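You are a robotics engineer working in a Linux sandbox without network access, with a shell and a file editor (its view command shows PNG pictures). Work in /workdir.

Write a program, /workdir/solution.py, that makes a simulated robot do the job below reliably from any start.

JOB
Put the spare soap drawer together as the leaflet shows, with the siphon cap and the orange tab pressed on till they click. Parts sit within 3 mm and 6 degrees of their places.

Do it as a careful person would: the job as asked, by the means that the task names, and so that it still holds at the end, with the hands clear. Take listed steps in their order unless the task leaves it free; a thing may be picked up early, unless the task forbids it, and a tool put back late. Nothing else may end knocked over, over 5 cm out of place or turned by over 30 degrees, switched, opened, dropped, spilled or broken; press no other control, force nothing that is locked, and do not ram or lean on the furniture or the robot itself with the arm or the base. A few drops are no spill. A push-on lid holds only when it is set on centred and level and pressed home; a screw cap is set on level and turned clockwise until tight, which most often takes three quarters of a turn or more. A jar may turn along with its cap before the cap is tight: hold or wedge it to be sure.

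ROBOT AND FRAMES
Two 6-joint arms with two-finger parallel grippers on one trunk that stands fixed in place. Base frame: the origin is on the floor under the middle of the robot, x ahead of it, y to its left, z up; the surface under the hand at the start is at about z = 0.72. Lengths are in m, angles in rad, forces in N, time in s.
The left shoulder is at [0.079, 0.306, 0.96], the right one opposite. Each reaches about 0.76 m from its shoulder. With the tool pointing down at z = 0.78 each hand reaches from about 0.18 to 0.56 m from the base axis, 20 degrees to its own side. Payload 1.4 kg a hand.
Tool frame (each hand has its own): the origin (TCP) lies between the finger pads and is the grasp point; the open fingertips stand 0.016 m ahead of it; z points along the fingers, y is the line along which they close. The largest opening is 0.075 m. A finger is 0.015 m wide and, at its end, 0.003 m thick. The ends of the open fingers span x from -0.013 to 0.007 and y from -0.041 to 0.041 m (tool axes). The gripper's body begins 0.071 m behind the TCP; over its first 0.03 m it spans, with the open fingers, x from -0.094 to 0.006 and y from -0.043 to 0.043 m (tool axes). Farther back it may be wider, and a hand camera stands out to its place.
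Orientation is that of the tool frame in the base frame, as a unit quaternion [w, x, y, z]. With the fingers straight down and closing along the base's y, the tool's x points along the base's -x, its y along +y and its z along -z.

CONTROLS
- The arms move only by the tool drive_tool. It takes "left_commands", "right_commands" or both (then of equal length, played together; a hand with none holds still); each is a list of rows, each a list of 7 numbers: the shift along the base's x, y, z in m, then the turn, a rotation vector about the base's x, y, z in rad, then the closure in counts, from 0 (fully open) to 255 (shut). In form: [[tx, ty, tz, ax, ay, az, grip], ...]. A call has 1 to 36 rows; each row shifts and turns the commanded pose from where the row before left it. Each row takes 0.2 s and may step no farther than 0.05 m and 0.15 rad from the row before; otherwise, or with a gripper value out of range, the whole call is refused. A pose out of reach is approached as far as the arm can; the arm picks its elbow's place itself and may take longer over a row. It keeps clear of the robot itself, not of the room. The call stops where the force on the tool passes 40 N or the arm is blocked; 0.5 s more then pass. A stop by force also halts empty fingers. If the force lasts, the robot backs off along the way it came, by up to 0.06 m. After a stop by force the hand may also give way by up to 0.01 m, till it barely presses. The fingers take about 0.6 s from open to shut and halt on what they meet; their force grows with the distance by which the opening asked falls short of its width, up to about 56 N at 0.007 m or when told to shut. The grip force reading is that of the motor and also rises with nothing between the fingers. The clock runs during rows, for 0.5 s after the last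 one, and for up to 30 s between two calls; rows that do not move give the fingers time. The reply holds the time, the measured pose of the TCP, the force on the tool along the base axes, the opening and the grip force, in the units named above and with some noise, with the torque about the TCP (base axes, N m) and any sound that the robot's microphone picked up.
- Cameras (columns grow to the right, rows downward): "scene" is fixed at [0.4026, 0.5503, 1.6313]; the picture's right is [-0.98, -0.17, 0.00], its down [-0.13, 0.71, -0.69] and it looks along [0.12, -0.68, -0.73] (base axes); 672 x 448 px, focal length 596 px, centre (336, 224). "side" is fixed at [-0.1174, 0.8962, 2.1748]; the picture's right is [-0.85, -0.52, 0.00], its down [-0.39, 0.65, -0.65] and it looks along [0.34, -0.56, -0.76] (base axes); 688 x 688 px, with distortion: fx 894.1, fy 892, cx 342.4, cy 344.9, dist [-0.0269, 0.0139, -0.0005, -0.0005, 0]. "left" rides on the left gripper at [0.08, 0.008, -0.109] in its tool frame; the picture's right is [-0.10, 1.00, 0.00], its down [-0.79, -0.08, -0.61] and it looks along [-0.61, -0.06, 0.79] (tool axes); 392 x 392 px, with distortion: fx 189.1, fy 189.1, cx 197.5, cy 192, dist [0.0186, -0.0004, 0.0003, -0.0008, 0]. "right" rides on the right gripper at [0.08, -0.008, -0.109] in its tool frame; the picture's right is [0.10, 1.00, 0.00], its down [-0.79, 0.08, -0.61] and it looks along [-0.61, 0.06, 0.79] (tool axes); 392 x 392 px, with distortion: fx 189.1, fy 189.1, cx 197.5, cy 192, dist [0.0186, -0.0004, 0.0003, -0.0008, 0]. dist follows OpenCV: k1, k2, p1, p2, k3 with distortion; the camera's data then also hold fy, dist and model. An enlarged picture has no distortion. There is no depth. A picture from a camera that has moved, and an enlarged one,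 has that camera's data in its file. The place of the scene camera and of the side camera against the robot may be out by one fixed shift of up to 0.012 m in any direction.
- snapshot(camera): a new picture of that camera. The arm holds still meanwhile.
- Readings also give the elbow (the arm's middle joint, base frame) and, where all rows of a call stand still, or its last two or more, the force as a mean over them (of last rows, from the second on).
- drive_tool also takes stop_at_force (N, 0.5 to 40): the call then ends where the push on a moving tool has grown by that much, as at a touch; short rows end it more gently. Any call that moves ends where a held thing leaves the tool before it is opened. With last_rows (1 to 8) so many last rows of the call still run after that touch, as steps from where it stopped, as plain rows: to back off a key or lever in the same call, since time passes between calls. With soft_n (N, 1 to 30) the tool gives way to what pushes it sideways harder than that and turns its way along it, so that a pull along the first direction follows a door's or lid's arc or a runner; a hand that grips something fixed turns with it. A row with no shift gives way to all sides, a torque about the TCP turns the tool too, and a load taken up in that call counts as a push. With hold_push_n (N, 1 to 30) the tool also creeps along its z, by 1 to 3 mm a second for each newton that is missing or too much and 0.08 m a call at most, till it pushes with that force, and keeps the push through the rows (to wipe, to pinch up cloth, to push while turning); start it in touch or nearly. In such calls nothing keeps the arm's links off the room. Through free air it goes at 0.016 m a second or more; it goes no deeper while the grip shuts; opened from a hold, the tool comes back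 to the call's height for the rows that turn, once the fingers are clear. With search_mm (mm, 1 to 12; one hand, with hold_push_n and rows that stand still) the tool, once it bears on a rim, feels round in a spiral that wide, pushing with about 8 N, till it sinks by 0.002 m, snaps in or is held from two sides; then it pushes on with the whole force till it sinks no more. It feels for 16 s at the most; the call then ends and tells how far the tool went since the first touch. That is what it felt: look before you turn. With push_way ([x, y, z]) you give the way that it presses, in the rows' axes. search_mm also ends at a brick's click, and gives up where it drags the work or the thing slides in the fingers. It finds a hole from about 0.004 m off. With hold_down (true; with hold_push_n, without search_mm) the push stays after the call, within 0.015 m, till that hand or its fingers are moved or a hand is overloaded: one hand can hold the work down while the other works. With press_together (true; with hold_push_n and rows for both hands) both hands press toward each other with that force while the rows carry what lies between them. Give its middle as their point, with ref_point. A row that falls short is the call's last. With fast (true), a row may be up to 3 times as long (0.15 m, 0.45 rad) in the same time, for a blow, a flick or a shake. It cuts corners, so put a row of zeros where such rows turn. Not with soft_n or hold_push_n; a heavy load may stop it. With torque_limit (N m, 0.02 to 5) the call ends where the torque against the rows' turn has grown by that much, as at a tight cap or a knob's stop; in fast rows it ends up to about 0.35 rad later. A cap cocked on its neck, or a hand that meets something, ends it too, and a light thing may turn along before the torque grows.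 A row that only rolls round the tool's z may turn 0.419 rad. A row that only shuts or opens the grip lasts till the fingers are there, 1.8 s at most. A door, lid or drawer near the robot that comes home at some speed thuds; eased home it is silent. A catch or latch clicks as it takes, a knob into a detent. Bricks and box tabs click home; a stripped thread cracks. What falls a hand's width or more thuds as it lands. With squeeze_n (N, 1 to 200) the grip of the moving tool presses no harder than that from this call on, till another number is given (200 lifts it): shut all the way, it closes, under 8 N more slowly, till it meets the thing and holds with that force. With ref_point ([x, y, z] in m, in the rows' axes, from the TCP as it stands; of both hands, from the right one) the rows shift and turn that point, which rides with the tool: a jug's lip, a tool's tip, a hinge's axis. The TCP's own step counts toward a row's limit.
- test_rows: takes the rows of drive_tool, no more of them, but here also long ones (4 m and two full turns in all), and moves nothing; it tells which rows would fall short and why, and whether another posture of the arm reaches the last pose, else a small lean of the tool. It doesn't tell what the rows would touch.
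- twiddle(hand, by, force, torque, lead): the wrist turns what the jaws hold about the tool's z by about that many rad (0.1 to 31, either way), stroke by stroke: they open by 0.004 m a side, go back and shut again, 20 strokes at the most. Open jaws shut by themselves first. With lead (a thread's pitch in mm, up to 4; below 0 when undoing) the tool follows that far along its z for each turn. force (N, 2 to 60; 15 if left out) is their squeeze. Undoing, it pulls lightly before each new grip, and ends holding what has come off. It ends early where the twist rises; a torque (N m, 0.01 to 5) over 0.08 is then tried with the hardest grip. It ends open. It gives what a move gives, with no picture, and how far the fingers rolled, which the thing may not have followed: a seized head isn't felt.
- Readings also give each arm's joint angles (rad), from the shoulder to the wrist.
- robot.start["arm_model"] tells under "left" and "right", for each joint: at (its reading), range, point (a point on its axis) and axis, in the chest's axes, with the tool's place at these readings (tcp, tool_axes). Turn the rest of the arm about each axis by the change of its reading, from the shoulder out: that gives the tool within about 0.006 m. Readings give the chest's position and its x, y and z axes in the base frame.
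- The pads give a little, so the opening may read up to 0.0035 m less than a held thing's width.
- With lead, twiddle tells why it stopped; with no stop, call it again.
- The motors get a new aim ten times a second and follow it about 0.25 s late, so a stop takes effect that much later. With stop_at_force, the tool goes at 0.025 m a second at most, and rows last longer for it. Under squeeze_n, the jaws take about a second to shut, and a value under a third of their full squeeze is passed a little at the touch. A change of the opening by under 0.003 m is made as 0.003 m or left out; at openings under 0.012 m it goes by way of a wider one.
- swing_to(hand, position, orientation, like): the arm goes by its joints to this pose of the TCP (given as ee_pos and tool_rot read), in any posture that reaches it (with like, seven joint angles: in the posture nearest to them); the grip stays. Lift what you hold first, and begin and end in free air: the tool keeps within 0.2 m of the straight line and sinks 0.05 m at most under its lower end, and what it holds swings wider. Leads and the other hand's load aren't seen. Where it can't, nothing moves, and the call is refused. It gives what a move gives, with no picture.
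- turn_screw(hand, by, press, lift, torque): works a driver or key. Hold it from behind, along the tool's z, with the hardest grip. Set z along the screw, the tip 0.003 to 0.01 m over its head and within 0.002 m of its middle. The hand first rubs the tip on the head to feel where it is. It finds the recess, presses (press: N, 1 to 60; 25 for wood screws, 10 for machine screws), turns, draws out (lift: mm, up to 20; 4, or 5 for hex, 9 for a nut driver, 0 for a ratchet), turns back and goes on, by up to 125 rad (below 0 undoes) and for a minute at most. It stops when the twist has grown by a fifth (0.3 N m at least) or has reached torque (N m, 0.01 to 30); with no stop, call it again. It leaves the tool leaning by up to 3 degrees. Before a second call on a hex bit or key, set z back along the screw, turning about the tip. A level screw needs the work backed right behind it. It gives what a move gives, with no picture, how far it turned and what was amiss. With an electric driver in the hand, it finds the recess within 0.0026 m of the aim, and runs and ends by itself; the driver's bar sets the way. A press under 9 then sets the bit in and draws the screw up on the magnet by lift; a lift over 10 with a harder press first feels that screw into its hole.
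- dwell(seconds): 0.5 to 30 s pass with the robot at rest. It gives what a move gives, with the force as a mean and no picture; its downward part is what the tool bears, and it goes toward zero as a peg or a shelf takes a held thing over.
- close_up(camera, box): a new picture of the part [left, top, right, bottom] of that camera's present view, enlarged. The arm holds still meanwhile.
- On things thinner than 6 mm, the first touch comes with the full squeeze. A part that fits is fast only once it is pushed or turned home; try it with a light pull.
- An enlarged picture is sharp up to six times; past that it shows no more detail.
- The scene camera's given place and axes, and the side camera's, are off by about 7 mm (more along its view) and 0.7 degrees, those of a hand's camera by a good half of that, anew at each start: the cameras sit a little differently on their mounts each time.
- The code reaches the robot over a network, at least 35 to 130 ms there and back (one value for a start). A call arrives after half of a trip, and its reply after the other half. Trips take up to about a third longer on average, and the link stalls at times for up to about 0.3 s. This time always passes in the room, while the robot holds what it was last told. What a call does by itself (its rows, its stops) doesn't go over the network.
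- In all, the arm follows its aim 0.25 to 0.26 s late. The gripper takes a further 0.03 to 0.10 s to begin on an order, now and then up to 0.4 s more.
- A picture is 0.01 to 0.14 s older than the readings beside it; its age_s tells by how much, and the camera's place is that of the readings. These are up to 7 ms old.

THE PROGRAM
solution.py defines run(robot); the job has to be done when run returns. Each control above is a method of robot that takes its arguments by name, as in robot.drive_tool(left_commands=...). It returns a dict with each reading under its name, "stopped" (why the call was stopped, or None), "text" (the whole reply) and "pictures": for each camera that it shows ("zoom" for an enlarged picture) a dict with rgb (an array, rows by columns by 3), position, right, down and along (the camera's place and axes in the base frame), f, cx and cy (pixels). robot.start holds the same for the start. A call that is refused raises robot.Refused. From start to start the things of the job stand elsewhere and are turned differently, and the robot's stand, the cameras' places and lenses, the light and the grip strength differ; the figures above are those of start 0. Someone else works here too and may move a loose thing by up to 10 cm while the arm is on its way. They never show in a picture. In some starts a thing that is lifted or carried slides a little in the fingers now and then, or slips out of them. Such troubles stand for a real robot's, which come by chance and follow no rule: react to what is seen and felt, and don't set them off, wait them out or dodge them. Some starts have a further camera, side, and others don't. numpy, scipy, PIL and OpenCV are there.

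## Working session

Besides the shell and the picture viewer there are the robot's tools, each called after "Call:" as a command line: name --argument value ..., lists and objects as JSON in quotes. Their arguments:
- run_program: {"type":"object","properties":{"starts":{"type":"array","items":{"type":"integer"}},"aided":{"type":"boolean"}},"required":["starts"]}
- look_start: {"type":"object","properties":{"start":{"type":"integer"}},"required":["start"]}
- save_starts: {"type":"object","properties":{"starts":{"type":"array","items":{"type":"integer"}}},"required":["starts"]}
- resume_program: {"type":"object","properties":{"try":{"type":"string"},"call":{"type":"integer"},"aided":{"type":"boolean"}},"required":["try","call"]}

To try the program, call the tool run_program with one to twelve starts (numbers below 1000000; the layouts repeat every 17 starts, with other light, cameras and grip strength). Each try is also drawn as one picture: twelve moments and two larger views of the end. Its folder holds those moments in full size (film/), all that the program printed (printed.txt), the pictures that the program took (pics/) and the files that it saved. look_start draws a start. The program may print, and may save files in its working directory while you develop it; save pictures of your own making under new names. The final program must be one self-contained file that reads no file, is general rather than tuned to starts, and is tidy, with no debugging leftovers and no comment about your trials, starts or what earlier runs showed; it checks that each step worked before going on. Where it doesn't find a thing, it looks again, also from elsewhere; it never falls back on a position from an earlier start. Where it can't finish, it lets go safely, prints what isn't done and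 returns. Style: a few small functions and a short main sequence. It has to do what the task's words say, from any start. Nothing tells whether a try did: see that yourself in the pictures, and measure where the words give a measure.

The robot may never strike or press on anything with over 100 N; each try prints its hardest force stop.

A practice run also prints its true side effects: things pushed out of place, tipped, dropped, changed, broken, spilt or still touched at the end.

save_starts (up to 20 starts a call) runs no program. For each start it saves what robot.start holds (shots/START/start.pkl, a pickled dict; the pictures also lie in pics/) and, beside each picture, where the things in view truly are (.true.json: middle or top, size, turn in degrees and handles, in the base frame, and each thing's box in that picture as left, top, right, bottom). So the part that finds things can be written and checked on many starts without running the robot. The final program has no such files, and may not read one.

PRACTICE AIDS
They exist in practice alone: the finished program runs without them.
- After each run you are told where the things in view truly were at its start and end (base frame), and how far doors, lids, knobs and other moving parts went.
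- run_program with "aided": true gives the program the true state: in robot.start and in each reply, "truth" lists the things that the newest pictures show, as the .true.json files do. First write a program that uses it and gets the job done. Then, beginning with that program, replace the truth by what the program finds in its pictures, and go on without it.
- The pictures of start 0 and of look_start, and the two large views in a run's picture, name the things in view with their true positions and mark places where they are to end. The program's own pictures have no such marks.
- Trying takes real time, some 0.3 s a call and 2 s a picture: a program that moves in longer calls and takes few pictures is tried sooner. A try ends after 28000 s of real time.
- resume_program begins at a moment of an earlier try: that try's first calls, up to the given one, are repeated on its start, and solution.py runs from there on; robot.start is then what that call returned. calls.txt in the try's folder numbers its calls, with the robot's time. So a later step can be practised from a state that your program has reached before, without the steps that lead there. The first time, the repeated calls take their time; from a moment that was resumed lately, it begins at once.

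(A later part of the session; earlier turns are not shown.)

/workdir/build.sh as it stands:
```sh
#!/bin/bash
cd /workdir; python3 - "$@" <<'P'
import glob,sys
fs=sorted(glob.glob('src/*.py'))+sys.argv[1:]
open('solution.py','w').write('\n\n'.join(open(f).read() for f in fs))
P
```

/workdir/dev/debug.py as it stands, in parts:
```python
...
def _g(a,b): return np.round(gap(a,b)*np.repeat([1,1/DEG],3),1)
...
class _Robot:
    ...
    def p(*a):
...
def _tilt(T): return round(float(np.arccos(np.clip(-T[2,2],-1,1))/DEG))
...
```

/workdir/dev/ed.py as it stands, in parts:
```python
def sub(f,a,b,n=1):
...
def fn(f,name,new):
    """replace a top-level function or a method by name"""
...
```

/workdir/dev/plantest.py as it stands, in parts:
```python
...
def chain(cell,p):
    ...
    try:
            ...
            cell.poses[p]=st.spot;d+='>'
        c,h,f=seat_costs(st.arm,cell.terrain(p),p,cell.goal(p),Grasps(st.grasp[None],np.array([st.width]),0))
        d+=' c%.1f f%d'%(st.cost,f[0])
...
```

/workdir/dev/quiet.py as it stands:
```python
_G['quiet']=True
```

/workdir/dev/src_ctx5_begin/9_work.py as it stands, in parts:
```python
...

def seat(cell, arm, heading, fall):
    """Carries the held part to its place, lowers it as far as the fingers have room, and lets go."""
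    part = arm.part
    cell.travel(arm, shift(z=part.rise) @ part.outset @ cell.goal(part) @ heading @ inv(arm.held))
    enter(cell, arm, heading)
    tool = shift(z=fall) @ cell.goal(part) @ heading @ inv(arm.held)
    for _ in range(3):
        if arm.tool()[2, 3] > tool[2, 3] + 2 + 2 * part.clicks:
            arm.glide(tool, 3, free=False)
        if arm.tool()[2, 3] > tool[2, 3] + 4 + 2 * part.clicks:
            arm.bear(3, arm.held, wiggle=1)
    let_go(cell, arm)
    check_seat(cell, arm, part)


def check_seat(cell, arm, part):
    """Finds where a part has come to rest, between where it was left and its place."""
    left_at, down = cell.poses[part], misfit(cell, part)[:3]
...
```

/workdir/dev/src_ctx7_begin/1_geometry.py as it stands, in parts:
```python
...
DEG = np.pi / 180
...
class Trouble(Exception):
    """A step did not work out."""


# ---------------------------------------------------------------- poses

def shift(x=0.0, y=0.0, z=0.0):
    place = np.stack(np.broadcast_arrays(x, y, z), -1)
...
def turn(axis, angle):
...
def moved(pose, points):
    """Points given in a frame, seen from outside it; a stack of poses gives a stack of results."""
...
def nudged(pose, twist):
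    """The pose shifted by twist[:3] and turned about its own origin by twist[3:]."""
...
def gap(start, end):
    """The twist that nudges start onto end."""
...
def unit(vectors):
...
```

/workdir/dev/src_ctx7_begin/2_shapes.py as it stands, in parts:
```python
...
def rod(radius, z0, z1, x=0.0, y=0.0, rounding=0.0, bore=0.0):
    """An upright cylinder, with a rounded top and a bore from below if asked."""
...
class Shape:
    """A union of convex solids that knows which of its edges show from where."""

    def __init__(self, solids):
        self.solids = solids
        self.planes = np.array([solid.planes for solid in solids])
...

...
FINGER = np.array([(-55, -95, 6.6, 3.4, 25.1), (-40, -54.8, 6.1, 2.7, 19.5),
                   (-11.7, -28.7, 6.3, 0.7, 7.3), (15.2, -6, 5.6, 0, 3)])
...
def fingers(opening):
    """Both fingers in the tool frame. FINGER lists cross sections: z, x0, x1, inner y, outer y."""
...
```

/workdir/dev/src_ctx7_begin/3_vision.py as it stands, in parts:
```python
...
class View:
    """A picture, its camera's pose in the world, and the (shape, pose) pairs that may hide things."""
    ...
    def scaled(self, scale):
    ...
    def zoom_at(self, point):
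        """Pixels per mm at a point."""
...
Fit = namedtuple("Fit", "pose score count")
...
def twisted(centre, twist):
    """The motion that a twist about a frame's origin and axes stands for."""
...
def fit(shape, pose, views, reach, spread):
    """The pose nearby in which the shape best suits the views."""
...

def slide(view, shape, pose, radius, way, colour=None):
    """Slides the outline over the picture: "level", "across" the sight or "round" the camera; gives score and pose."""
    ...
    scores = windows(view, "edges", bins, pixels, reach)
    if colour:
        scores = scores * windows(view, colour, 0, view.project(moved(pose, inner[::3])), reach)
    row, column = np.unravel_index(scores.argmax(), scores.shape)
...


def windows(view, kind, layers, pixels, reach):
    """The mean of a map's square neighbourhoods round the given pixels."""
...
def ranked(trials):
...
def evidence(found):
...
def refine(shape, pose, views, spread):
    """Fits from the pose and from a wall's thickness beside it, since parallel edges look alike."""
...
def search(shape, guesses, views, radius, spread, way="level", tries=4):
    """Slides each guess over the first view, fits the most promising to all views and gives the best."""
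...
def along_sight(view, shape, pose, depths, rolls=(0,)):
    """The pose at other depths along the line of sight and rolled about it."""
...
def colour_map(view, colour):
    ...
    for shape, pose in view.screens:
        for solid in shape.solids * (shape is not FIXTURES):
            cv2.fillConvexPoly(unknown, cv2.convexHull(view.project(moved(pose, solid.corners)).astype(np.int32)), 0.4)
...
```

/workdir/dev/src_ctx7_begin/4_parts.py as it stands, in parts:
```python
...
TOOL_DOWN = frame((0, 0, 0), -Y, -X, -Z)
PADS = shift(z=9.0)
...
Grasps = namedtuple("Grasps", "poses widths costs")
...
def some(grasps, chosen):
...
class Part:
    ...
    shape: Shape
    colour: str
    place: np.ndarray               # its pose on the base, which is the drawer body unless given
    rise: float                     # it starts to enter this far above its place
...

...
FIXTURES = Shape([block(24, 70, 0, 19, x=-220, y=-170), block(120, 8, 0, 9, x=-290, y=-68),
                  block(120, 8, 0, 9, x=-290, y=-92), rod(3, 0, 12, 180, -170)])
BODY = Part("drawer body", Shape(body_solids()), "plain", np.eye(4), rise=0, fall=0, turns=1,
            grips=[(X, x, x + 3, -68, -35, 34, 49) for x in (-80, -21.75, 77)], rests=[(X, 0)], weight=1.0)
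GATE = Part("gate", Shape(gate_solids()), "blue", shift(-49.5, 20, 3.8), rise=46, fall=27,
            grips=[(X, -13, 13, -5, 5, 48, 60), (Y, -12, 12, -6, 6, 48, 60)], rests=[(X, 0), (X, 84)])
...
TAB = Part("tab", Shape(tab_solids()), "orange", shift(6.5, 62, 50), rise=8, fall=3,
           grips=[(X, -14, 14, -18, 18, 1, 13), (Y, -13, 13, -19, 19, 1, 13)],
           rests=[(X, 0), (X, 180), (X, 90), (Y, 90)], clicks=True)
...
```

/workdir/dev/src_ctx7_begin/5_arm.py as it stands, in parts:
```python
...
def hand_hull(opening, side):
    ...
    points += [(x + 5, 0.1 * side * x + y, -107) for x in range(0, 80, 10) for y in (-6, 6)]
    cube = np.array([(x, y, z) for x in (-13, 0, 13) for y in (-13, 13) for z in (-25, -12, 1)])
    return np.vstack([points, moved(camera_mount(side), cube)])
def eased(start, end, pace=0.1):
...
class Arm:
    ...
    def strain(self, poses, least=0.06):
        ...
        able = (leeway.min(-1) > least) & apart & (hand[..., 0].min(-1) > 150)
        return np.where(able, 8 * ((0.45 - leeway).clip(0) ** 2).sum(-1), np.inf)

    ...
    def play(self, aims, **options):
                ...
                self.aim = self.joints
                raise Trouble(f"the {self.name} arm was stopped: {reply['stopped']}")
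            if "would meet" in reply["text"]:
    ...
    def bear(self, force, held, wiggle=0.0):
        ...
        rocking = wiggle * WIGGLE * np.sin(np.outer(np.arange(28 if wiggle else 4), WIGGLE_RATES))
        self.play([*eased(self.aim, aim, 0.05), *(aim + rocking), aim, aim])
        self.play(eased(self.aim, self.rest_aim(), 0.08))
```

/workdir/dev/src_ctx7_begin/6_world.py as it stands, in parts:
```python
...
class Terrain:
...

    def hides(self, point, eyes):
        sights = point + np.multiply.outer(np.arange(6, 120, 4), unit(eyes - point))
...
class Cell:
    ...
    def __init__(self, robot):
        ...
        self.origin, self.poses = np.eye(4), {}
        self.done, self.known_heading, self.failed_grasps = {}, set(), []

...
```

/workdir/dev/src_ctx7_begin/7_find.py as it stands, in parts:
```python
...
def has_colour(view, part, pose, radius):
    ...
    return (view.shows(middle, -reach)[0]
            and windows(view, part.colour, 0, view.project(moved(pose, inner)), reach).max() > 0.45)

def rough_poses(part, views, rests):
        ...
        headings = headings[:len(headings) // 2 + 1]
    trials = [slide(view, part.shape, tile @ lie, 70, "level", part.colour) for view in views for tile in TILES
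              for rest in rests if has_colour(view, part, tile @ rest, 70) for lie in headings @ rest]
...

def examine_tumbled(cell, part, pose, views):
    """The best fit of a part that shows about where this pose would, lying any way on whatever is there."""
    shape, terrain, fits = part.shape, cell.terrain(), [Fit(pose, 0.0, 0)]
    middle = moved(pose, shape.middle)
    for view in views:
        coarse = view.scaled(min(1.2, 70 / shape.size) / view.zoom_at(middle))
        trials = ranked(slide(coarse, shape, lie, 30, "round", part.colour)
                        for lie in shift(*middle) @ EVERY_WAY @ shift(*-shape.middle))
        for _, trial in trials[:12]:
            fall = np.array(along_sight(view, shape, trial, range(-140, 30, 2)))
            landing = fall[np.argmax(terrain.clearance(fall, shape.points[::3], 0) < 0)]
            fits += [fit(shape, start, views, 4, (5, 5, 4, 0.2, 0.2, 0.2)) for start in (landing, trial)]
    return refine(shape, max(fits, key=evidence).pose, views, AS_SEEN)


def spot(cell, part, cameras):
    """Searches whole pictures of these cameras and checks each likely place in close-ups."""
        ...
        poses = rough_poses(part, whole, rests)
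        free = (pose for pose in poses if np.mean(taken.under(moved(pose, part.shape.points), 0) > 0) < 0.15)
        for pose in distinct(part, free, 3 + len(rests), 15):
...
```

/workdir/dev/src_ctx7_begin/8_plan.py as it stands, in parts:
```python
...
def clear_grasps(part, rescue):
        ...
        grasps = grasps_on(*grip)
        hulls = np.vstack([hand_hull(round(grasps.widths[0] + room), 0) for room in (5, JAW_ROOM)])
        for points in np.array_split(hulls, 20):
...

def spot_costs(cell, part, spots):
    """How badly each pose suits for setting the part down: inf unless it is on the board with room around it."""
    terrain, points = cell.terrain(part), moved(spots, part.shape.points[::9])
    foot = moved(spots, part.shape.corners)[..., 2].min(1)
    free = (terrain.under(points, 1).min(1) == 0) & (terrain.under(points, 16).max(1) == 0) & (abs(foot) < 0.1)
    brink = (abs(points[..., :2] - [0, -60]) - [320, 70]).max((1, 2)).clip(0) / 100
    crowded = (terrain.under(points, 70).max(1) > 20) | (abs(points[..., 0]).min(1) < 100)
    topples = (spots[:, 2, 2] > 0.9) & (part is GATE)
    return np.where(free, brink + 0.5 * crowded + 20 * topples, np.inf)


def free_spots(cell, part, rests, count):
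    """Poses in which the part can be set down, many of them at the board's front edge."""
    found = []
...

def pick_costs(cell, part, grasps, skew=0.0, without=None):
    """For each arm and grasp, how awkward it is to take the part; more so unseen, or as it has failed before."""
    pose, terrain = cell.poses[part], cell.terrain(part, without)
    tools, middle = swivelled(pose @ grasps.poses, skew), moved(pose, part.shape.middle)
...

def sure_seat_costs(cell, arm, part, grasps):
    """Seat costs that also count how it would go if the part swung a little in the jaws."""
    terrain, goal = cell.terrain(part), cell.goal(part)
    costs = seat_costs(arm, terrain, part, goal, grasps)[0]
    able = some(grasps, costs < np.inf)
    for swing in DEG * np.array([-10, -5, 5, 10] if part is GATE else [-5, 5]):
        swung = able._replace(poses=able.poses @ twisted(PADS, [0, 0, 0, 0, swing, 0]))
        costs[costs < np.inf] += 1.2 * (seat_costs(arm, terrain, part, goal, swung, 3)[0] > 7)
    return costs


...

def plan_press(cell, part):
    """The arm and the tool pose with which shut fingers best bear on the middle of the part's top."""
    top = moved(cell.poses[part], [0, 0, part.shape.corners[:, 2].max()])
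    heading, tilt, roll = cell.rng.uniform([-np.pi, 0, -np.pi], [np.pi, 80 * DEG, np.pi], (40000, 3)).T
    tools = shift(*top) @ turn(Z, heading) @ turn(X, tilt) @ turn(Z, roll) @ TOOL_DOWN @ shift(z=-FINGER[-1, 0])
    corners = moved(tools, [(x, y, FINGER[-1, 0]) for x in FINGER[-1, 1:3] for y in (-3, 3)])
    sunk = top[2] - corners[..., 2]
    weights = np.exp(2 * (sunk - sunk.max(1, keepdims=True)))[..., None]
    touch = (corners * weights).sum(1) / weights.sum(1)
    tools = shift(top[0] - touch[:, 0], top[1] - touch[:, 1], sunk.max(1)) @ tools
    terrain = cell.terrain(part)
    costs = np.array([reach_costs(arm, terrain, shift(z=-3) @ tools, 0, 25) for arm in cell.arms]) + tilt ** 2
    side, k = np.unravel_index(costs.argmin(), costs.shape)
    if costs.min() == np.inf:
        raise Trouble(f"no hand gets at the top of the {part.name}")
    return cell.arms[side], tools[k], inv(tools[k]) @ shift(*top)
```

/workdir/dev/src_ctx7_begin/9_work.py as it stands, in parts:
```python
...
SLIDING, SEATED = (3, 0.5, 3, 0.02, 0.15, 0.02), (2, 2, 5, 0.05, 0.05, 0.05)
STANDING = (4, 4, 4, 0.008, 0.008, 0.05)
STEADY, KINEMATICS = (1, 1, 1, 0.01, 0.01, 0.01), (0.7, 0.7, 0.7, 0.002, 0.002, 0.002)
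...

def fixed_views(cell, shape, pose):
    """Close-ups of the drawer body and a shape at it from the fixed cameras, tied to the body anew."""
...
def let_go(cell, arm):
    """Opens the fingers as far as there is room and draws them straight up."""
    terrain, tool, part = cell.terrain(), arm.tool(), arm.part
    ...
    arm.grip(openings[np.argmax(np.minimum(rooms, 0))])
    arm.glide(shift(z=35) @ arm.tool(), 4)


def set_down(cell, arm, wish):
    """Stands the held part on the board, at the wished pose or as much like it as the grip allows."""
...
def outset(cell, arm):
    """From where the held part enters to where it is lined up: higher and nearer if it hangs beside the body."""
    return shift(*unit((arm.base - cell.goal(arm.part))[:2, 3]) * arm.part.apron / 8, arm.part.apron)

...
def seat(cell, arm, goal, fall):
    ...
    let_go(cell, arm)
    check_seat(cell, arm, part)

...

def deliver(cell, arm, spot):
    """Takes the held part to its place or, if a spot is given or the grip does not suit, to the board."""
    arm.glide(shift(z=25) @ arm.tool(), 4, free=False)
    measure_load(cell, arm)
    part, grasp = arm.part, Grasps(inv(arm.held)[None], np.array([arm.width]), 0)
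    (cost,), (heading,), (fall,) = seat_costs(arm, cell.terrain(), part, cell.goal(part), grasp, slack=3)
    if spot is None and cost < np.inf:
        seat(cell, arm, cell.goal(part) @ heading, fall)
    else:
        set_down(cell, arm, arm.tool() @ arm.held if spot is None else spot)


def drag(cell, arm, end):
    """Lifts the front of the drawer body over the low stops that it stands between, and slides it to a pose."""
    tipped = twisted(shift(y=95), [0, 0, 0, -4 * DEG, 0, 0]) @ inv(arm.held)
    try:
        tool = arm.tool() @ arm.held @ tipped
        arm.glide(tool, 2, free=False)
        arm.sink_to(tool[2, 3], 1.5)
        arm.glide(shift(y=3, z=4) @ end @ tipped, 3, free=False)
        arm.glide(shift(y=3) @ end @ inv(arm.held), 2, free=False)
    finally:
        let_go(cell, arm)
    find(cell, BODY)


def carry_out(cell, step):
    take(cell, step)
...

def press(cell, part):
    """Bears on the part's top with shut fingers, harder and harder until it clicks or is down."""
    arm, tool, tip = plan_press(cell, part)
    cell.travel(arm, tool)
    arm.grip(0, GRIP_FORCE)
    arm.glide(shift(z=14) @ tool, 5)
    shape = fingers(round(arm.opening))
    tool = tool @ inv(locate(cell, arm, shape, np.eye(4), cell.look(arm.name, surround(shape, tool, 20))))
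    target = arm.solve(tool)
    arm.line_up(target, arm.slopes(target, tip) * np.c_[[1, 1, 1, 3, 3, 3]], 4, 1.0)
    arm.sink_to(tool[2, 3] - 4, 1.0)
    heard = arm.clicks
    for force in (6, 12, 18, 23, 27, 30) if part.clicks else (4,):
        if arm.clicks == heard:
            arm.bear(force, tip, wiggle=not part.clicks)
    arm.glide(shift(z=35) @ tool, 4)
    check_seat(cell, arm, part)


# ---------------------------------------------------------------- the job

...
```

```bash
cd /workdir && cat > /tmp/e1.py <<'P'
exec(open('dev/ed.py').read())
# colours on shapes
sub('2','''    def __init__(self, solids):
        self.solids = solids''','''    def __init__(self, solids, colour="plain"):
        self.solids, self.colour = solids, colour''')
sub('3','shape.solids * (shape is not FIXTURES)','shape.solids * (shape.colour == colour)')
sub('3','def slide(view, shape, pose, radius, way, colour=None):','def slide(view, shape, pose, radius, way, by_colour=False):')
sub('3','''    if colour:
        scores = scores * windows(view, colour, 0,''','''    if by_colour:
        scores = scores * windows(view, shape.colour, 0,''')
sub('4','    colour: str\n','')
sub('4','rod(3, 0, 12, 180, -170)])','rod(3, 0, 12, 180, -170)], "orange")')
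for n in('body','sieve','panel'): sub('4','Shape(%s_solids()), "plain",'%n,'Shape(%s_solids()),'%n)
for n,c in(('gate','blue'),('cup','teal'),('cap','blue'),('grid','blue'),('tab','orange')): sub('4','Shape(%s_solids()), "%s",'%(n,c),'Shape(%s_solids(), "%s"),'%(n,c))
sub('7','windows(view, part.colour, 0','windows(view, part.shape.colour, 0')
sub('7','"level", part.colour)','"level", by_colour=True)')
sub('7','"round", part.colour)','"round", by_colour=True)')
sub('7','''    return refine(shape, max(fits, key=evidence).pose, views, AS_SEEN)''','''    fits = [seen for seen in fits if terrain.share_buried(moved(seen.pose, shape.points)) < 0.15] or fits[:1]
    return refine(shape, max(fits, key=evidence).pose, views, AS_SEEN)''')
fn('7','examine_tumbled','''
def examine_tumbled(cell, part, pose, views):
    """The best fit of a part that shows about where this pose would, lying any way on whatever is there."""
    shape, terrain, fits = part.shape, cell.terrain(), []
    middle = moved(pose, shape.middle)
    for view in views:
        coarse = view.scaled(min(1.2, 70 / shape.size) / view.zoom_at(middle))
        trials = ranked(slide(coarse, shape, lie, 30, "round", by_colour=True)
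                        for lie in shift(*middle) @ EVERY_WAY @ shift(*-shape.middle))
        for _, trial in trials[:12]:
            fall = np.array(along_sight(view, shape, trial, range(-140, 30, 2)))
            landing = fall[np.argmax(terrain.clearance(fall, shape.points[::3], 0) < 0)]
            fits += [fit(shape, start, views, 4, (5, 5, 4, 0.2, 0.2, 0.2)) for start in (landing, trial)]
    fits = [seen for seen in fits if not terrain.buries(moved(shift(z=4) @ seen.pose, shape.points))]
    return refine(shape, max(fits, key=evidence).pose, views, AS_SEEN) if fits else Fit(pose, 0.0, 0)
''')
sub('6','''    def hides(self, point, eyes):''','''    def buries(self, points):
        return np.mean(points[:, 2] < self.under(points, 0)) > 0.15

    def hides(self, point, eyes):''')
sub('7','if np.mean(taken.under(moved(pose, part.shape.points), 0) > 0) < 0.15)','if not taken.buries(moved(pose, part.shape.points) * [1, 1, 0]))')
# hand hull
sub('5','for x in (-13, 0, 13) for y in (-13, 13) for z in (-25, -12, 1)','for x in (-13, 0, 13) for y in (-13, 0, 13) for z in (-25, -12, 1)')
sub('8','hand_hull(round(grasps.widths[0] + room), 0) for room in (5, JAW_ROOM)]','hand_hull(round(grasps.widths[0] + room), side) for room, side in ((5, 1), (JAW_ROOM, -1))]')
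sub('5','return np.where(able, 8 * ((0.45 - leeway).clip(0) ** 2).sum(-1), np.inf)','return np.where(able, (0.45 - leeway).clip(0) ** 2 @ [8, 8, 14, 8, 8, 8], np.inf)')
# stops while bearing
sub('1','''    """A step did not work out."""
''','''    """A step did not work out."""


class Stopped(Trouble):
    """The robot ended a move because the arm met something."""
''')
sub('5','raise Trouble(f"the {self.name} arm was stopped: {reply[\'stopped\']}")','raise Stopped(f"the {self.name} arm met something")')
sub('5','''        self.play([*eased(self.aim, aim, 0.05), *(aim + rocking), aim, aim])
''','''        with suppress(Stopped):
            self.play([*eased(self.aim, aim, 0.05), *(aim + rocking), aim, aim])
''')
sub('6','self.done, self.known_heading, self.failed_grasps = {}, set(), []','self.done, self.known_heading, self.brought, self.failed_grasps = {}, set(), set(), []')
# spots
fn('8','spot_costs','''
def spot_costs(cell, part, spots):
    """How badly each pose suits for setting the part down: inf unless it is on the board with room around it."""
    terrain, points = cell.terrain(part), moved(spots, part.shape.points[::9])
    foot = moved(spots, part.shape.corners)[..., 2].min(1)
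    free = (terrain.under(points, 1).min(1) == 0) & (terrain.under(points, 16).max(1) == 0) & (abs(foot) < 0.1)
    brink = (abs(points[..., :2] - [0, -60]) - [320, 70]).max((1, 2)).clip(0) / 100
    crowded = (terrain.under(points, 70).max(1) > 20) | (abs(points[..., 0]).min(1) < 100)
    topples = (spots[:, 2, 2] > 0.9) & (part is GATE)
    sooner = [cell.poses[other][:3, 3] for other in PARTS[:PARTS.index(part)] if other in cell.poses]
    in_the_way = sum((200 - norm(points - place, axis=2).min(1)).clip(0) / 100 for place in sooner[:1])
    return np.where(free, brink + 0.5 * crowded + 20 * topples + in_the_way, np.inf)
''')
sub('8','''def pick_costs(cell''','''def grounded(part, pose):
    """The pose with the part's lowest point on the board, if it is about there."""
    foot = moved(pose, part.shape.corners)[:, 2].min()
    return shift(z=-foot * (abs(foot) < 4.5)) @ pose


def pick_costs(cell''')
sub('8','pose, terrain = cell.poses[part], cell.terrain(part, without)','pose, terrain = grounded(part, cell.poses[part]), cell.terrain(part, without)')
fn('8','seat_costs','''
def seat_costs(cell, arm, part, grasps, headings, slack=0.0):
    """The cost of ending each grasp with the part at its place, with the best heading and fall for it."""
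    falls = np.linspace(0, part.fall + slack, 1 + int((part.fall + slack) / 3))
    terrain, tools = cell.terrain(part), (cell.goal(part) @ headings)[:, None] @ grasps.poses
    costs, fall = np.full(tools.shape[:2], np.inf), np.zeros(tools.shape[:2])
    able = tools[..., 2, 2] < 0.1
    costs[able] = arm.strain(shift(z=part.rise + part.apron + 10) @ tools[able], 0.06 - 0.015 * slack) / 2
    able = np.isfinite(costs)
    openings = np.broadcast_to(grasps.widths + RELEASE_ROOM, able.shape)[able]
    ends = reach_costs(arm, terrain, shift(z=falls)[:, None] @ tools[able], openings, 0, slack) + falls[:, None] / 15
    costs[able] += ends.min(0)
    fall[able] = falls[ends.argmin(0)]
    best = costs.argmin(0)
    return costs.min(0), headings[best], fall[best, np.arange(len(best))]
''')
fn('8','sure_seat_costs','''
def sure_seat_costs(cell, arm, part, grasps):
    """Seat costs that also count how it would go if the part swung a little in the jaws."""
    costs = seat_costs(cell, arm, part, grasps, part.symmetries)[0]
    able = some(grasps, costs < np.inf)
    for swing in DEG * np.array([-10, -5, 5, 10] if part is GATE else [-5, 5]):
        swung = able._replace(poses=able.poses @ twisted(PADS, [0, 0, 0, 0, swing, 0]))
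        costs[costs < np.inf] += 1.2 * (seat_costs(cell, arm, part, swung, part.symmetries, 3)[0] > 7)
    return costs
''')
# work
fn('9','fixed_views','''
def track_body(cell, views):
    """Brings the pose of the loose drawer body up to date; a part that has entered it goes along."""
    pose = cell.poses[BODY]
    level = shift(*pose[:2, 3]) @ turn(Z, np.arctan2(pose[1, 0], pose[0, 0]))
    seen = fit(BODY.shape, level, views, 1.5, ON_THE_BOARD)
    if seen.score < 0.75:
        seen = max(seen, search(BODY.shape, level @ turn(Z, np.arange(-6, 7, 2) * DEG), views, 15, ON_THE_BOARD),
                   key=evidence)
    if seen.score > 0.6 and evidence(seen) > 60:
        for part in [part for part in cell.poses if part is BODY or has_entered(cell, part)]:
            cell.poses[part] = seen.pose @ inv(pose) @ cell.poses[part]


def fixed_views(cell, shape, pose):
    """Close-ups of the drawer body and a shape at it from the fixed cameras, tied to the body anew."""
    focus = np.vstack([surround(shape, pose, 20), surround(BODY.shape, cell.poses[BODY], 0)])
    shares = {camera: cell.sees(camera, BODY.shape, cell.poses[BODY]) for camera in cell.cameras}
    views = [cell.look(camera, focus) for camera in sorted(shares, key=shares.get, reverse=True)
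             if cell.sees(camera, shape, pose) > 0.15 or shares[camera] == max(0.25, *shares.values())]
    if views:
        track_body(cell, views)
    return [anchored(cell, view, STEADY) for view in views if share_seen(view, shape, pose) > 0.15]
''')
sub('9','STANDING = (4, 4, 4, 0.008, 0.008, 0.05)','STANDING, ON_THE_BOARD = (4, 4, 4, 0.008, 0.008, 0.05), (5, 5, 0.3, 0.003, 0.003, 0.05)')
fn('9','take','''
def backed_off(tool, distance):
    """The tool pose drawn off a grasp: straight up, or along the finger pads if these are not upright."""
    across, along = tool[:3, 1], tool[:3, 2]
    return shift(*distance * unit(Z - across[2] * across - abs(across[2]) * along)) @ tool


def grasp_pose(step, pose):
    """The tool pose for the planned grasp, turned about the pads as little as it takes to be within reach."""
    swing, swivel = DEG * np.mgrid[-8:9, -8:9].reshape(2, -1)
    tools = swivelled(pose @ step.grasp @ PADS @ turn(Y, swing) @ inv(PADS), step.skew + swivel)
    costs = np.where(step.arm.room(tools) > 0.04, np.hypot(swing, swivel), np.inf)
    if costs.min() == np.inf:
        raise Trouble(f"the {step.part.name} is out of reach that way")
    return tools[costs.argmin()]


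def straddle(cell, step):
    """Brings the open fingers round the part by sight; gives the twist from the pads to where they should be."""
    arm, part = step.arm, step.part
    pose = sight(cell, arm, part, cell.poses[part], 12)
    arm.glide(shift(z=5) @ backed_off(grasp_pose(step, pose), 25))
    pose = sight(cell, arm, part, pose, 10)
    for attempt in range(5):
        tool = grasp_pose(step, pose)
        arm.glide(backed_off(tool, 7), 5)
        arm.glide(tool, 2, free=False)
        arm.sink_to(tool[2, 3], 1.5)
        pose = sight(cell, arm, part, pose, 4)
        miss = gap(PADS, inv(arm.tool()) @ pose @ step.grasp @ PADS)
        if (abs(miss[:3]) < np.array([2, 3, 1.5]) * (1 + attempt / 3)).all():
            return miss
        if attempt and norm(miss[:3]) > 12:
            break
    raise Trouble(f"the fingers do not get round the {part.name}")


def take(cell, step):
    """Takes hold of a part as planned."""
    arm, part = step.arm, step.part
    tool = swivelled(cell.poses[part] @ step.grasp, step.skew)
    approach(cell, arm, backed_off(tool, 15))
    arm.grip(step.width + JAW_ROOM)
    cell.failed_grasps.append(tool)
    miss = straddle(cell, step)
    del cell.poses[part]
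    arm.grip(0, GRIP_FORCE)
    if abs(arm.opening + 1 - step.width) > 3:
        arm.grip(step.width + JAW_ROOM)
        arm.glide(backed_off(arm.tool(), 25), 4)
        raise Trouble(f"the fingers did not close on the {part.name} as planned")
    cell.failed_grasps.pop()
    arm.part, arm.width = part, step.width
    arm.held = nudged(PADS, miss * [1, 0, 1, 0, 1, 0]) @ inv(step.grasp @ PADS)
''')
sub('9','''draws them straight up."""''','''draws them off."""''')
sub('9','''    arm.glide(shift(z=35) @ arm.tool(), 4)


def set_down''','''    arm.glide(backed_off(arm.tool(), 35), 4)


def set_down''')
sub('9','* arm.part.apron / 8,','* arm.part.apron / 6,')
fn('9','enter','''
def way_in(cell, arm, headings, slack):
    """The best of these headings for the held part as it sits in the fingers, and its fall; None if none will do."""
    grasp = Grasps(inv(arm.held)[None], np.array([arm.width]), 0)
    (cost,), (heading,), (fall,) = seat_costs(cell, arm, arm.part, grasp, headings, slack)
    return (heading, fall) if cost < np.inf else (None, None)


def start_in(arm, tool):
    """Lowers the lined-up part a little past where it enters, with a wiggle if it catches."""
    if arm.part.apron:
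        arm.sink_to(tool[2, 3] + arm.part.apron - 8, 2)
        arm.glide(shift(z=4) @ tool, 3, free=False, chosen=PLANAR)
    bottom = tool[2, 3] - min(9, arm.part.rise + 1)
    arm.sink_to(bottom, 2)
    if arm.tool()[2, 3] > bottom + 3:
        arm.bear(3, arm.held, wiggle=1)


def enter(cell, arm, heading):
    """Lines the held part up over its place and starts it in, until pictures show that it has entered."""
    part, tries, dither = arm.part, 0, np.zeros(2)
    for attempt in range(20):
        close_up = measure_load(cell, arm)
        arm.held = locate(cell, arm, part.shape, arm.held, close_up)
        entry = cell.goal(part) @ shift(*dither, part.rise) @ heading
        tool, height = entry @ inv(arm.held), gap(entry, arm.tool() @ arm.held)[2]
        if height < -min(5.5, 0.55 * part.rise):
            return
        if way_in(cell, arm, heading[None], 3.5)[0] is None:
            raise Trouble(f"the {part.name} has swung in the fingers")
        target, above = arm.solve(outset(cell, arm) @ tool), height - part.apron
        slopes, tolerance = arm.slopes(target, arm.held) * part.levers[:, None], 0.7 + 0.05 * attempt
        if -1 < above < 9 and arm.drop_miss(target, slopes) < 1.4 * tolerance:
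            start_in(arm, tool)
            tries, dither = tries + 1, min(1.5, 0.5 * tries) * cell.rng.uniform(-1, 1, 2)
        else:
            if not -1 < above < 15:
                arm.glide(shift(z=12) @ arm.tool(target), 4, free=above > 0)
            arm.line_up(target, slopes, 4.5, tolerance)
    raise Trouble(f"the {part.name} does not go in")
''')
fn('9','seat','''
def seat(cell, arm, heading, fall):
    """Carries the held part to its place, lowers it as far as the fingers have room, and lets go."""
    part = arm.part
    cell.travel(arm, outset(cell, arm) @ cell.goal(part) @ shift(z=part.rise) @ heading @ inv(arm.held))
    cell.brought.add(part)
    enter(cell, arm, heading)
    fall = way_in(cell, arm, heading[None], 3)[1] or fall
    tool = cell.goal(part) @ shift(z=fall) @ heading @ inv(arm.held)
    for _ in range(3):
        if arm.tool()[2, 3] > tool[2, 3] + 2 + 2 * part.clicks:
            arm.glide(tool, 3, free=False)
        if arm.tool()[2, 3] > tool[2, 3] + 4 + 2 * part.clicks:
            arm.bear(3, arm.held, wiggle=1)
    let_go(cell, arm)
    check_seat(cell, arm, part)
''')
fn('9','check_seat','''
def check_seat(cell, arm, part, least_score=0.5):
    """Finds where a part has come to rest, between where it was left and its place."""
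    fixed = fixed_views(cell, part.shape, cell.goal(part))
    left_at, down = cell.poses[part], misfit(cell, part)[:3]
    starts = [shift(*-share * down) @ left_at for share in np.linspace(0, 1, 2 + int(abs(down[2]) / 3))]
    whole = anchored(cell, cell.look(arm.name), AS_SEEN)
    close_up = cell.look(arm.name, np.vstack([surround(part.shape, start, 15) for start in starts]))
    views = [View(close_up.picture, whole.pose, close_up.screens), *fixed]
    seen = max((fit(part.shape, start, views, 2, SEATED) for start in starts), key=evidence)
    if seen.score < least_score:
        del cell.poses[part]
        raise Trouble(f"the {part.name} is not to be seen at its place")
    cell.poses[part] = seen.pose
''')
fn('9','deliver','''
def deliver(cell, arm, spot):
    """Takes the held part to its place or, if a spot is given or the grip does not suit, to the board."""
    arm.glide(shift(z=25) @ arm.tool(), 4, free=False)
    measure_load(cell, arm)
    heading, fall = way_in(cell, arm, arm.part.symmetries, 3)
    if spot is None and heading is not None:
        seat(cell, arm, heading, fall)
    else:
        set_down(cell, arm, arm.tool() @ arm.held if spot is None else spot)
''')
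fn('9','drag','''
def drag(cell, arm, end):
    """Lifts the front of the drawer body over the low stops that it stands between, and slides it to a pose."""
    tipped = twisted(shift(y=95), [0, 0, 0, -4 * DEG, 0, 0]) @ inv(arm.held)
    first, last = arm.tool() @ arm.held @ tipped, shift(y=3, z=4) @ end @ tipped
    try:
        arm.glide(first, 2, free=False)
        arm.sink_to(first[2, 3], 1.5)
        arm.glide(last, 3, free=False)
        arm.glide(shift(*gap(arm.tool(), last)[:2].clip(-12, 12)) @ last, 3, free=False)
        arm.glide(shift(y=3) @ end @ inv(arm.held), 2, free=False)
    finally:
        let_go(cell, arm)
    find(cell, BODY)
''')
fn('9','press','''
def press(cell, part):
    """Bears on the part's top with shut fingers, harder and harder until it clicks or is down."""
    arm, touch, tip = plan_press(cell, part)
    cell.travel(arm, cell.poses[part] @ touch)
    arm.grip(0, GRIP_FORCE)
    arm.glide(shift(z=14) @ cell.poses[part] @ touch, 5)
    shape = fingers(round(arm.opening))
    fingers_at = locate(cell, arm, shape, np.eye(4), cell.look(arm.name, surround(shape, arm.tool(), 20)))
    tool = cell.poses[part] @ touch @ inv(fingers_at)
    target = arm.solve(tool)
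    arm.line_up(target, arm.slopes(target, tip) * np.c_[[1, 1, 1, 3, 3, 3]], 4, 1.0)
    arm.sink_to(tool[2, 3] - 4, 1.0)
    heard = arm.clicks
    for force in (6, 12, 18, 23, 27, 30) if part.clicks else (4,):
        if arm.clicks == heard:
            arm.bear(force, tip, wiggle=not part.clicks)
    arm.glide(shift(z=35) @ tool, 4)
    check_seat(cell, arm, part)
''')
fn('8','plan_press','''
def plan_press(cell, part):
    """How shut fingers best bear on the middle of a part's top: arm, tool pose on the part, touching point."""
    top = moved(cell.poses[part], [0, 0, part.shape.corners[:, 2].max()])
    heading, tilt, roll = cell.rng.uniform([-np.pi, 0, -np.pi], [np.pi, 80 * DEG, np.pi], (40000, 3)).T
    tools = shift(*top) @ turn(Z, heading) @ turn(X, tilt) @ turn(Z, roll) @ TOOL_DOWN @ shift(z=-FINGER[-1, 0])
    corners = moved(tools, [(x, y, FINGER[-1, 0]) for x in FINGER[-1, 1:3] for y in (-3, 3)])
    sunk = top[2] - corners[..., 2]
    weights = np.exp(2 * (sunk - sunk.max(1, keepdims=True)))[..., None]
    touch = (corners * weights).sum(1) / weights.sum(1)
    tools = shift(top[0] - touch[:, 0], top[1] - touch[:, 1], sunk.max(1)) @ tools
    terrain, levers = cell.terrain(part), norm((tools @ inv(WRIST_TO_TOOL))[:, :2, 3] - top[:2], axis=1)
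    costs = np.array([reach_costs(arm, terrain, shift(z=-3) @ tools, 0, 25) for arm in cell.arms])
    costs += tilt ** 2 / 2 + (levers / 110) ** 2
    side, k = np.unravel_index(costs.argmin(), costs.shape)
    if costs.min() == np.inf:
        raise Trouble(f"no hand gets at the top of the {part.name}")
    return cell.arms[side], inv(cell.poses[part]) @ tools[k], inv(tools[k]) @ shift(*top)
''')
fn('7','find','''
def look_in_place(cell, part):
    """Looks whether a part that got lost at its place is in there."""
    entry = cell.goal(part) @ shift(z=part.rise)
    with suppress(Trouble):
        arm = peer_at(cell, moved(entry, part.shape.middle), (200, 330))
        cell.poses[part] = entry
        check_seat(cell, arm, part, 0.7)


def find(cell, part):
    """Looks for a part with the fixed cameras and, failing that, from the hands."""
    cell.poses.pop(part, None)
    cell.known_heading.discard(part)
    if part in cell.brought:
        look_in_place(cell, part)
    for point in [None, *LOOKOUTS]:
        if part in cell.poses:
            return
        cell.brought.discard(part)
        for arm in cell.arms * (not point):
            cell.park(arm)
        pose = spot(cell, part, [peer_at(cell, point, (230, 400)).name] if point else list(cell.cameras))
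        if pose is not None:
            cell.poses[part] = pose
            return
    raise Trouble(f"the {part.name} is not to be found")
''')
P
python3 /tmp/e1.py && cat dev/plantest.py
```

```text
exec(open('/workdir/dev/lib.py').read())
def mk(s):
    class R: start=globals()['start'](s)
    B,P,_=truth(s);cell=Cell(R);cell.origin=inv(B);cell.poses[BODY]=np.eye(4)
    for a in cell.arms: a.stand_at(inv(B))
    for p in PARTS:
        if p.name in P:
            T=P[p.name]
            if p is CAP: T=max([T@turn(Z,k*np.pi/2) for k in range(4)],key=lambda T:T[2,1])
            cell.poses[p]=T
    return cell
def chain(cell,p):
    d='';t=time.time()
    try:
        for k in range(5):
            st=plan_step(cell,p);tool=cell.poses[p]@st.grasp
            d+='%s%d%s'%(st.arm.name[0],np.arccos(-tool[2,2].clip(-1,1))/DEG,'S' if st.skew else '')
            if st.spot is None: break
            cell.poses[p]=st.spot;d+='>'
        c,h,f=seat_costs(st.arm,cell.terrain(p),p,cell.goal(p),Grasps(st.grasp[None],np.array([st.width]),0))
        d+=' c%.1f f%d'%(st.cost,f[0])
    except Trouble as e: d+=' FAIL'
    return p.name[:3]+':'+d+(' %.0fs'%(time.time()-t))*(time.time()-t>9)
```

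```bash
cd /workdir && cat > /tmp/e2.py <<'P'
exec(open('dev/ed.py').read())
fn('7','look_in_place','''
def is_in_place(cell, part):
    """Looks whether a part that got lost over its place is in there."""
    entry = cell.goal(part) @ shift(z=part.rise)
    with suppress(Trouble):
        arm = peer_at(cell, moved(entry, part.shape.middle), (200, 330))
        cell.poses[part] = entry
        check_seat(cell, arm, part, 0.7)
    return part in cell.poses
''')
fn('7','find','''
def find(cell, part):
    """Looks for a part at its place if it was brought there, else with the fixed cameras, else from the hands."""
    cell.poses.pop(part, None)
    cell.known_heading.discard(part)
    if part in cell.brought and is_in_place(cell, part):
        return
    cell.brought.discard(part)
    for arm in cell.arms:
        cell.park(arm)
    pose = spot(cell, part, list(cell.cameras))
    for point in LOOKOUTS:
        if pose is None:
            pose = spot(cell, part, [peer_at(cell, point, (230, 400)).name])
    if pose is None:
        raise Trouble(f"the {part.name} is not to be found")
    cell.poses[part] = pose
''')
sub('dev/plantest.py','seat_costs(st.arm,cell.terrain(p),p,cell.goal(p),Grasps(st.grasp[None],np.array([st.width]),0))','seat_costs(cell,st.arm,p,Grasps(st.grasp[None],np.array([st.width]),0),p.symmetries)')
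P
python3 /tmp/e2.py; cat > dev/exp_bear.py <<'P'
def install(cell,part):
    if part is not TAB: return
    cell.poses[TAB]=shift(z=-6)@cell.goal(TAB)
    arm, touch, tip = plan_press(cell, part)
    cell.travel(arm, cell.poses[part] @ touch)
    arm.grip(0, GRIP_FORCE)
    arm.glide(shift(z=14) @ cell.poses[part] @ touch, 5)
    shape = fingers(round(arm.opening))
    fingers_at = locate(cell, arm, shape, np.eye(4), cell.look(arm.name, surround(shape, arm.tool(), 20)))
    tool = cell.poses[part] @ touch @ inv(fingers_at)
    target = arm.solve(tool)
    arm.line_up(target, arm.slopes(target, tip) * np.c_[[1, 1, 1, 3, 3, 3]], 4, 1.0)
    arm.sink_to(tool[2, 3] - 4, 1.0)
    print('tilt',_tilt(tool),'slopes',arm.slopes(arm.joints,tip)[2].round(),arm.joints)
    dr=arm.drive
    def d(rows,**k):
        r=dr(rows,**k)
        print(' rows',len(rows),'F',r[arm.name+'_wrist_force'],(r['stopped'] or '')[:30],_g(tool,arm.tool())[:3]);return r
    arm.drive=d
    for force in (12,18,23,27,30,34):
        a=arm.bearing(force,tip);print(force,(a-arm.joints).round(2),_g(arm.tool(),arm.tool(a)))
        arm.bear(force, tip)
    arm.drive=dr
    arm.glide(shift(z=35) @ tool, 4)
P
./build.sh dev/debug.py dev/quiet.py dev/exp_bear.py; python3 -c "import solution"
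```

```text
(no output)
```

Call:
run_program --starts '[14,7,0]' --aided true

```text
start 14: the program ran to its end; ended at 141 s after 36 calls; force stops 0; side effects: none; picture: runs/026_start14/film.png
truly, at the start (base frame, m): liquid gate middle [0.497, 0.073, 0.759], turned -4.0 degrees; powder sieve middle [0.455, -0.045, 0.76], turned 117.0 degrees; softener cup middle [0.577, -0.447, 0.757], turned -98.0 degrees; softener grid middle [0.594, -0.378, 0.74], turned 86.0 degrees; drawer front panel middle [0.517, 0.219, 0.763], turned -165.0 degrees; siphon cap middle [0.628, -0.323, 0.737], turned 24.0 degrees; release tab middle [0.399, -0.372, 0.734], turned -124.0 degrees
truly, at the end (base frame, m): liquid gate middle [0.497, 0.073, 0.759], turned -4.0 degrees; powder sieve middle [0.455, -0.045, 0.76], turned 117.0 degrees; softener cup middle [0.577, -0.447, 0.757], turned -98.0 degrees; softener grid middle [0.594, -0.378, 0.74], turned 86.0 degrees; drawer front panel middle [0.517, 0.219, 0.763], turned -165.0 degrees; siphon cap middle [0.628, -0.323, 0.737], turned 24.0 degrees; release tab middle [0.399, -0.372, 0.734], turned -124.0 degrees

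start 7: the program ran to its end; ended at 152 s after 37 calls; force stops 0; side effects: none; picture: runs/026_start7/film.png
truly, at the start (base frame, m): liquid gate middle [0.413, 0.263, 0.759], turned 9.0 degrees; powder sieve middle [0.452, 0.143, 0.76], turned 84.0 degrees; softener cup middle [0.522, -0.299, 0.757], turned -148.0 degrees; softener grid middle [0.438, -0.06, 0.74], turned -142.0 degrees; drawer front panel middle [0.584, 0.273, 0.763], turned -106.0 degrees; siphon cap middle [0.466, 0.034, 0.737], turned -160.0 degrees; release tab middle [0.593, -0.191, 0.736], turned 52.0 degrees; soap drawer board middle [0.557, 0.064, 0.732], turned -81.0 degrees; soap drawer body middle [0.617, 0.074, 0.758], turned -81.0 degrees
truly, at the end (base frame, m): liquid gate middle [0.413, 0.263, 0.759], turned 9.0 degrees; powder sieve middle [0.452, 0.143, 0.76], turned 84.0 degrees; softener cup middle [0.522, -0.299, 0.757], turned -148.0 degrees; softener grid middle [0.438, -0.06, 0.74], turned -142.0 degrees; drawer front panel middle [0.584, 0.273, 0.763], turned -106.0 degrees; siphon cap middle [0.466, 0.034, 0.737], turned -160.0 degrees; release tab middle [0.593, -0.191, 0.736], turned 52.0 degrees

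start 0: the program ran to its end; ended at 130 s after 35 calls; force stops 0; side effects: none; picture: runs/026_start0/film.png
truly, at the start (base frame, m): liquid gate middle [0.496, 0.041, 0.759], turned -13.0 degrees; powder sieve middle [0.622, 0.008, 0.76], turned -51.0 degrees; softener cup middle [0.536, -0.501, 0.757], turned -158.0 degrees; softener grid middle [0.398, -0.499, 0.74], turned 130.0 degrees; drawer front panel middle [0.671, 0.129, 0.763], turned 162.0 degrees; siphon cap middle [0.548, -0.398, 0.737], turned 24.0 degrees; release tab middle [0.505, -0.331, 0.736], turned -41.0 degrees; soap drawer board middle [0.555, -0.198, 0.732], turned -103.0 degrees; soap drawer body middle [0.614, -0.211, 0.758], turned -103.0 degrees
truly, at the end (base frame, m): liquid gate middle [0.496, 0.041, 0.759], turned -13.0 degrees; powder sieve middle [0.622, 0.008, 0.76], turned -51.0 degrees; softener cup middle [0.536, -0.501, 0.757], turned -158.0 degrees; softener grid middle [0.398, -0.499, 0.74], turned 130.0 degrees; drawer front panel middle [0.671, 0.129, 0.763], turned 162.0 degrees; siphon cap middle [0.548, -0.398, 0.737], turned 24.0 degrees; release tab middle [0.505, -0.331, 0.736], turned -41.0 degrees; soap drawer board middle [0.555, -0.198, 0.732], turned -103.0 degrees
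```

```bash
cd /workdir && for s in 14 7 0; do grep -v '^\[' runs/026_start$s/log.txt | sed 's/  */ /g' | cut -c1-150; done; grep track_body runs/026_start*/log.txt | sed 's/  */ /g'
```

```text
Stopped: no hand gets at the top of the tab. Not done: gate, sieve, cup, cap, grid, tab, panel
real 165 s, cpu 19, 36 calls
Stopped: no hand gets at the top of the tab. Not done: gate, sieve, cup, cap, grid, tab, panel
real 171 s, cpu 20, 37 calls
Stopped: no hand gets at the top of the tab. Not done: gate, sieve, cup, cap, grid, tab, panel
real 154 s, cpu 20, 35 calls
```

```bash
cd /workdir && sed -i 's/shift(z=-6)@cell.goal(TAB)/cell.goal(TAB)/; s/^    cell.travel(arm, cell.poses\[part\] @ touch)/    cell.poses[TAB]=shift(z=-6)@cell.goal(TAB);cell.travel(arm, cell.poses[part] @ touch)/' dev/exp_bear.py; ./build.sh dev/debug.py dev/quiet.py dev/exp_bear.py; python3 -c "import solution"
```

```text
(no output)
```

Call:
run_program --starts '[14,0]' --aided true

```text
start 14: the program ran to its end; ended at 213 s after 63 calls; force stops 0; side effects: none; picture: runs/027_start14/film.png
truly, at the start (base frame, m): liquid gate middle [0.497, 0.073, 0.759], turned -4.0 degrees; powder sieve middle [0.455, -0.045, 0.76], turned 117.0 degrees; softener cup middle [0.577, -0.447, 0.757], turned -98.0 degrees; softener grid middle [0.594, -0.378, 0.74], turned 86.0 degrees; drawer front panel middle [0.517, 0.219, 0.763], turned -165.0 degrees; siphon cap middle [0.628, -0.323, 0.737], turned 24.0 degrees; release tab middle [0.399, -0.372, 0.734], turned -124.0 degrees
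truly, at the end (base frame, m): liquid gate middle [0.498, 0.073, 0.759], turned -4.0 degrees; powder sieve middle [0.455, -0.045, 0.76], turned 117.0 degrees; softener cup middle [0.577, -0.447, 0.757], turned -98.0 degrees; softener grid middle [0.594, -0.378, 0.74], turned 86.0 degrees; drawer front panel middle [0.517, 0.219, 0.763], turned -165.0 degrees; siphon cap middle [0.631, -0.322, 0.737], turned 28.0 degrees; release tab middle [0.399, -0.372, 0.733], turned -124.0 degrees

start 0: the program ran to its end; ended at 194 s after 60 calls; force stops 0; side effects: none; picture: runs/027_start0/film.png
truly, at the start (base frame, m): liquid gate middle [0.496, 0.041, 0.759], turned -13.0 degrees; powder sieve middle [0.622, 0.008, 0.76], turned -51.0 degrees; softener cup middle [0.536, -0.501, 0.757], turned -158.0 degrees; softener grid middle [0.398, -0.499, 0.74], turned 130.0 degrees; drawer front panel middle [0.671, 0.129, 0.763], turned 162.0 degrees; siphon cap middle [0.548, -0.398, 0.737], turned 24.0 degrees; release tab middle [0.505, -0.331, 0.736], turned -41.0 degrees; soap drawer board middle [0.555, -0.198, 0.732], turned -103.0 degrees; soap drawer body middle [0.614, -0.211, 0.758], turned -103.0 degrees
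truly, at the end (base frame, m): liquid gate middle [0.496, 0.041, 0.759], turned -13.0 degrees; powder sieve middle [0.622, 0.008, 0.76], turned -51.0 degrees; softener cup middle [0.536, -0.501, 0.757], turned -158.0 degrees; softener grid middle [0.398, -0.499, 0.74], turned 130.0 degrees; drawer front panel middle [0.671, 0.129, 0.763], turned 162.0 degrees; siphon cap middle [0.549, -0.399, 0.737], turned -61.0 degrees; release tab middle [0.505, -0.331, 0.736], turned -41.0 degrees; soap drawer board middle [0.556, -0.198, 0.732], turned -103.0 degrees
```

```bash
cd /workdir && for s in 14 0; do grep -v '^\[' runs/027_start$s/log.txt | sed 's/  */ /g' | cut -c1-150; done; grep track_body runs/027_start*/log.txt | sed 's/  */ /g'
```

```text
tilt 40 slopes [ -1. -641. -395. -148. 7. -26.] [ 0.21 1.19 0.82 0.4 -0.25 -1.17]
12 [-0. 0.12 0.06 0.19 -0.02 0.04] [ 26.8 -85.2 -114. -20.7 -7.5 1.6]
 rows 13 F [-1.1, -0.2, 15.3] [-0.2 -3.1 -7.1]
 rows 5 F [-4.5, -0.7, 0.9] [-0.2 -0.1 1. ]
18 [-0. 0.17 0.09 0.28 -0.02 0.06] [ 40.2 -129.7 -150.1 -29.9 -10.6 2.4]
 rows 15 F [-0.3, 0.0, 19.1] [ -0.1 -5.9 -12.9]
 rows 7 F [-1.7, -1.1, 2.0] [-1.4 -0.6 0.6]
23 [-0. 0.21 0.12 0.35 -0.03 0.07] [ 52.2 -169.2 -174.7 -37.7 -13.1 3.2]
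 rows 17 F [-5.6, -1.2, 2.1] stopped in row 17 (right hand) [ 0.1 -3.8 -3.2]
 rows 2 F [-0.5, -0.4, 0.7] [-1.1 -1.4 0.4]
27 [-0. 0.24 0.14 0.41 -0.03 0.08] [ 61.6 -200.6 -189.6 -43.8 -15. 3.9]
 rows 21 F [-6.2, -2.0, 0.5] stopped in row 21 (right hand) [-0.5 -6.5 -8.7]
 rows 2 F [-4.0, -1.1, 0.7] [-2.6 0.9 0.1]
30 [-0. 0.27 0.15 0.44 -0.04 0.09] [ 67.7 -219.7 -199. -47.6 -16.2 4.3]
 rows 21 F [-8.5, -2.2, 2.3] stopped in row 21 (right hand) [ 2.1 -6.3 -13.7]
 rows 2 F [-4.5, -0.7, 0.9] [-3.8 5.7 -1.3]
34 [-0. 0.3 0.17 0.48 -0.04 0.09] [ 75.6 -246.2 -211.5 -53.1 -17.6 4.9]
 rows 24 F [-10.4, -1.7, 1.9] stopped in row 24 (right hand) [-2.6 -0.4 -9.5]
 rows 2 F [1.4, -0.4, 1.6] [ 2.6 15.3 -2.1]
real 267 s, cpu 21, 63 calls
tilt 34 slopes [ 0. -590. -350. -102. 6. 1.] [0.09 1.13 0.84 0.52 0.12 0.2 ]
12 [-0. 0.12 0.05 0.13 -0.01 -0. ] [ 24.4 -66.7 -89.4 -16.3 -6. -0.5]
 rows 12 F [-0.3, -0.8, 12.6] [ 0.1 -0.5 -4.4]
 rows 4 F [-2.3, 0.8, -0.1] [-1.9 3.4 5.8]
18 [-0. 0.16 0.08 0.2 -0.02 -0. ] [ 36.2 -99.7 -119.8 -23.6 -8.7 -0.7]
 rows 14 F [-3.1, 0.1, 18.4] [ 1.6 -2.9 -7.1]
 rows 5 F [-4.7, -0.8, -0.5] [-0.9 1.3 3.8]
23 [-0. 0.2 0.1 0.24 -0.02 -0.01] [ 45.7 -127. -139. -29. -10.7 -0.8]
 rows 15 F [-2.0, 0.3, 23.8] [ 1.8 -5.9 -11. ]
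 rows 6 F [-1.6, -0.6, 3.8] [ 0.3 -0.2 1.5]
27 [-0. 0.23 0.12 0.27 -0.03 -0.01] [ 53.2 -148.9 -151.8 -33.3 -12.3 -0.8]
 rows 15 F [2.2, 0.4, 26.9] [ 4. -7.2 -18. ]
 rows 7 F [-5.8, -0.8, 0.9] [ 1.1 -1.3 1.1]
30 [-0. 0.25 0.13 0.3 -0.03 -0.01] [ 59.3 -167.2 -160.6 -36.8 -13.5 -0.8]
 rows 16 F [2.5, 0.0, 29.2] [ 4.2 -8.7 -19. ]
 rows 8 F [-2.1, 0.8, 3.2] [ 1.2 -1.5 1.2]
34 [-0. 0.28 0.15 0.34 -0.03 -0.01] [ 67.1 -190.2 -171.2 -41.4 -15.2 -0.8]
 rows 17 F [-7.0, -0.8, 1.9] stopped in row 17 (right hand) [ 2.1 -5.9 -5.9]
 rows 2 F [-3.4, 0.0, 1.7] [ 1.3 -2. 0.8]
real 245 s, cpu 23, 60 calls
runs/027_start0/log.txt:[41] #17 track_body fit body 0.84 2545 [ 0. 0. -0. -0. -0. -0.]
runs/027_start14/log.txt:[42] #17 track_body fit body 0.84 1073 [-0. 0.1 -0. 0. 0. 0. ]
```

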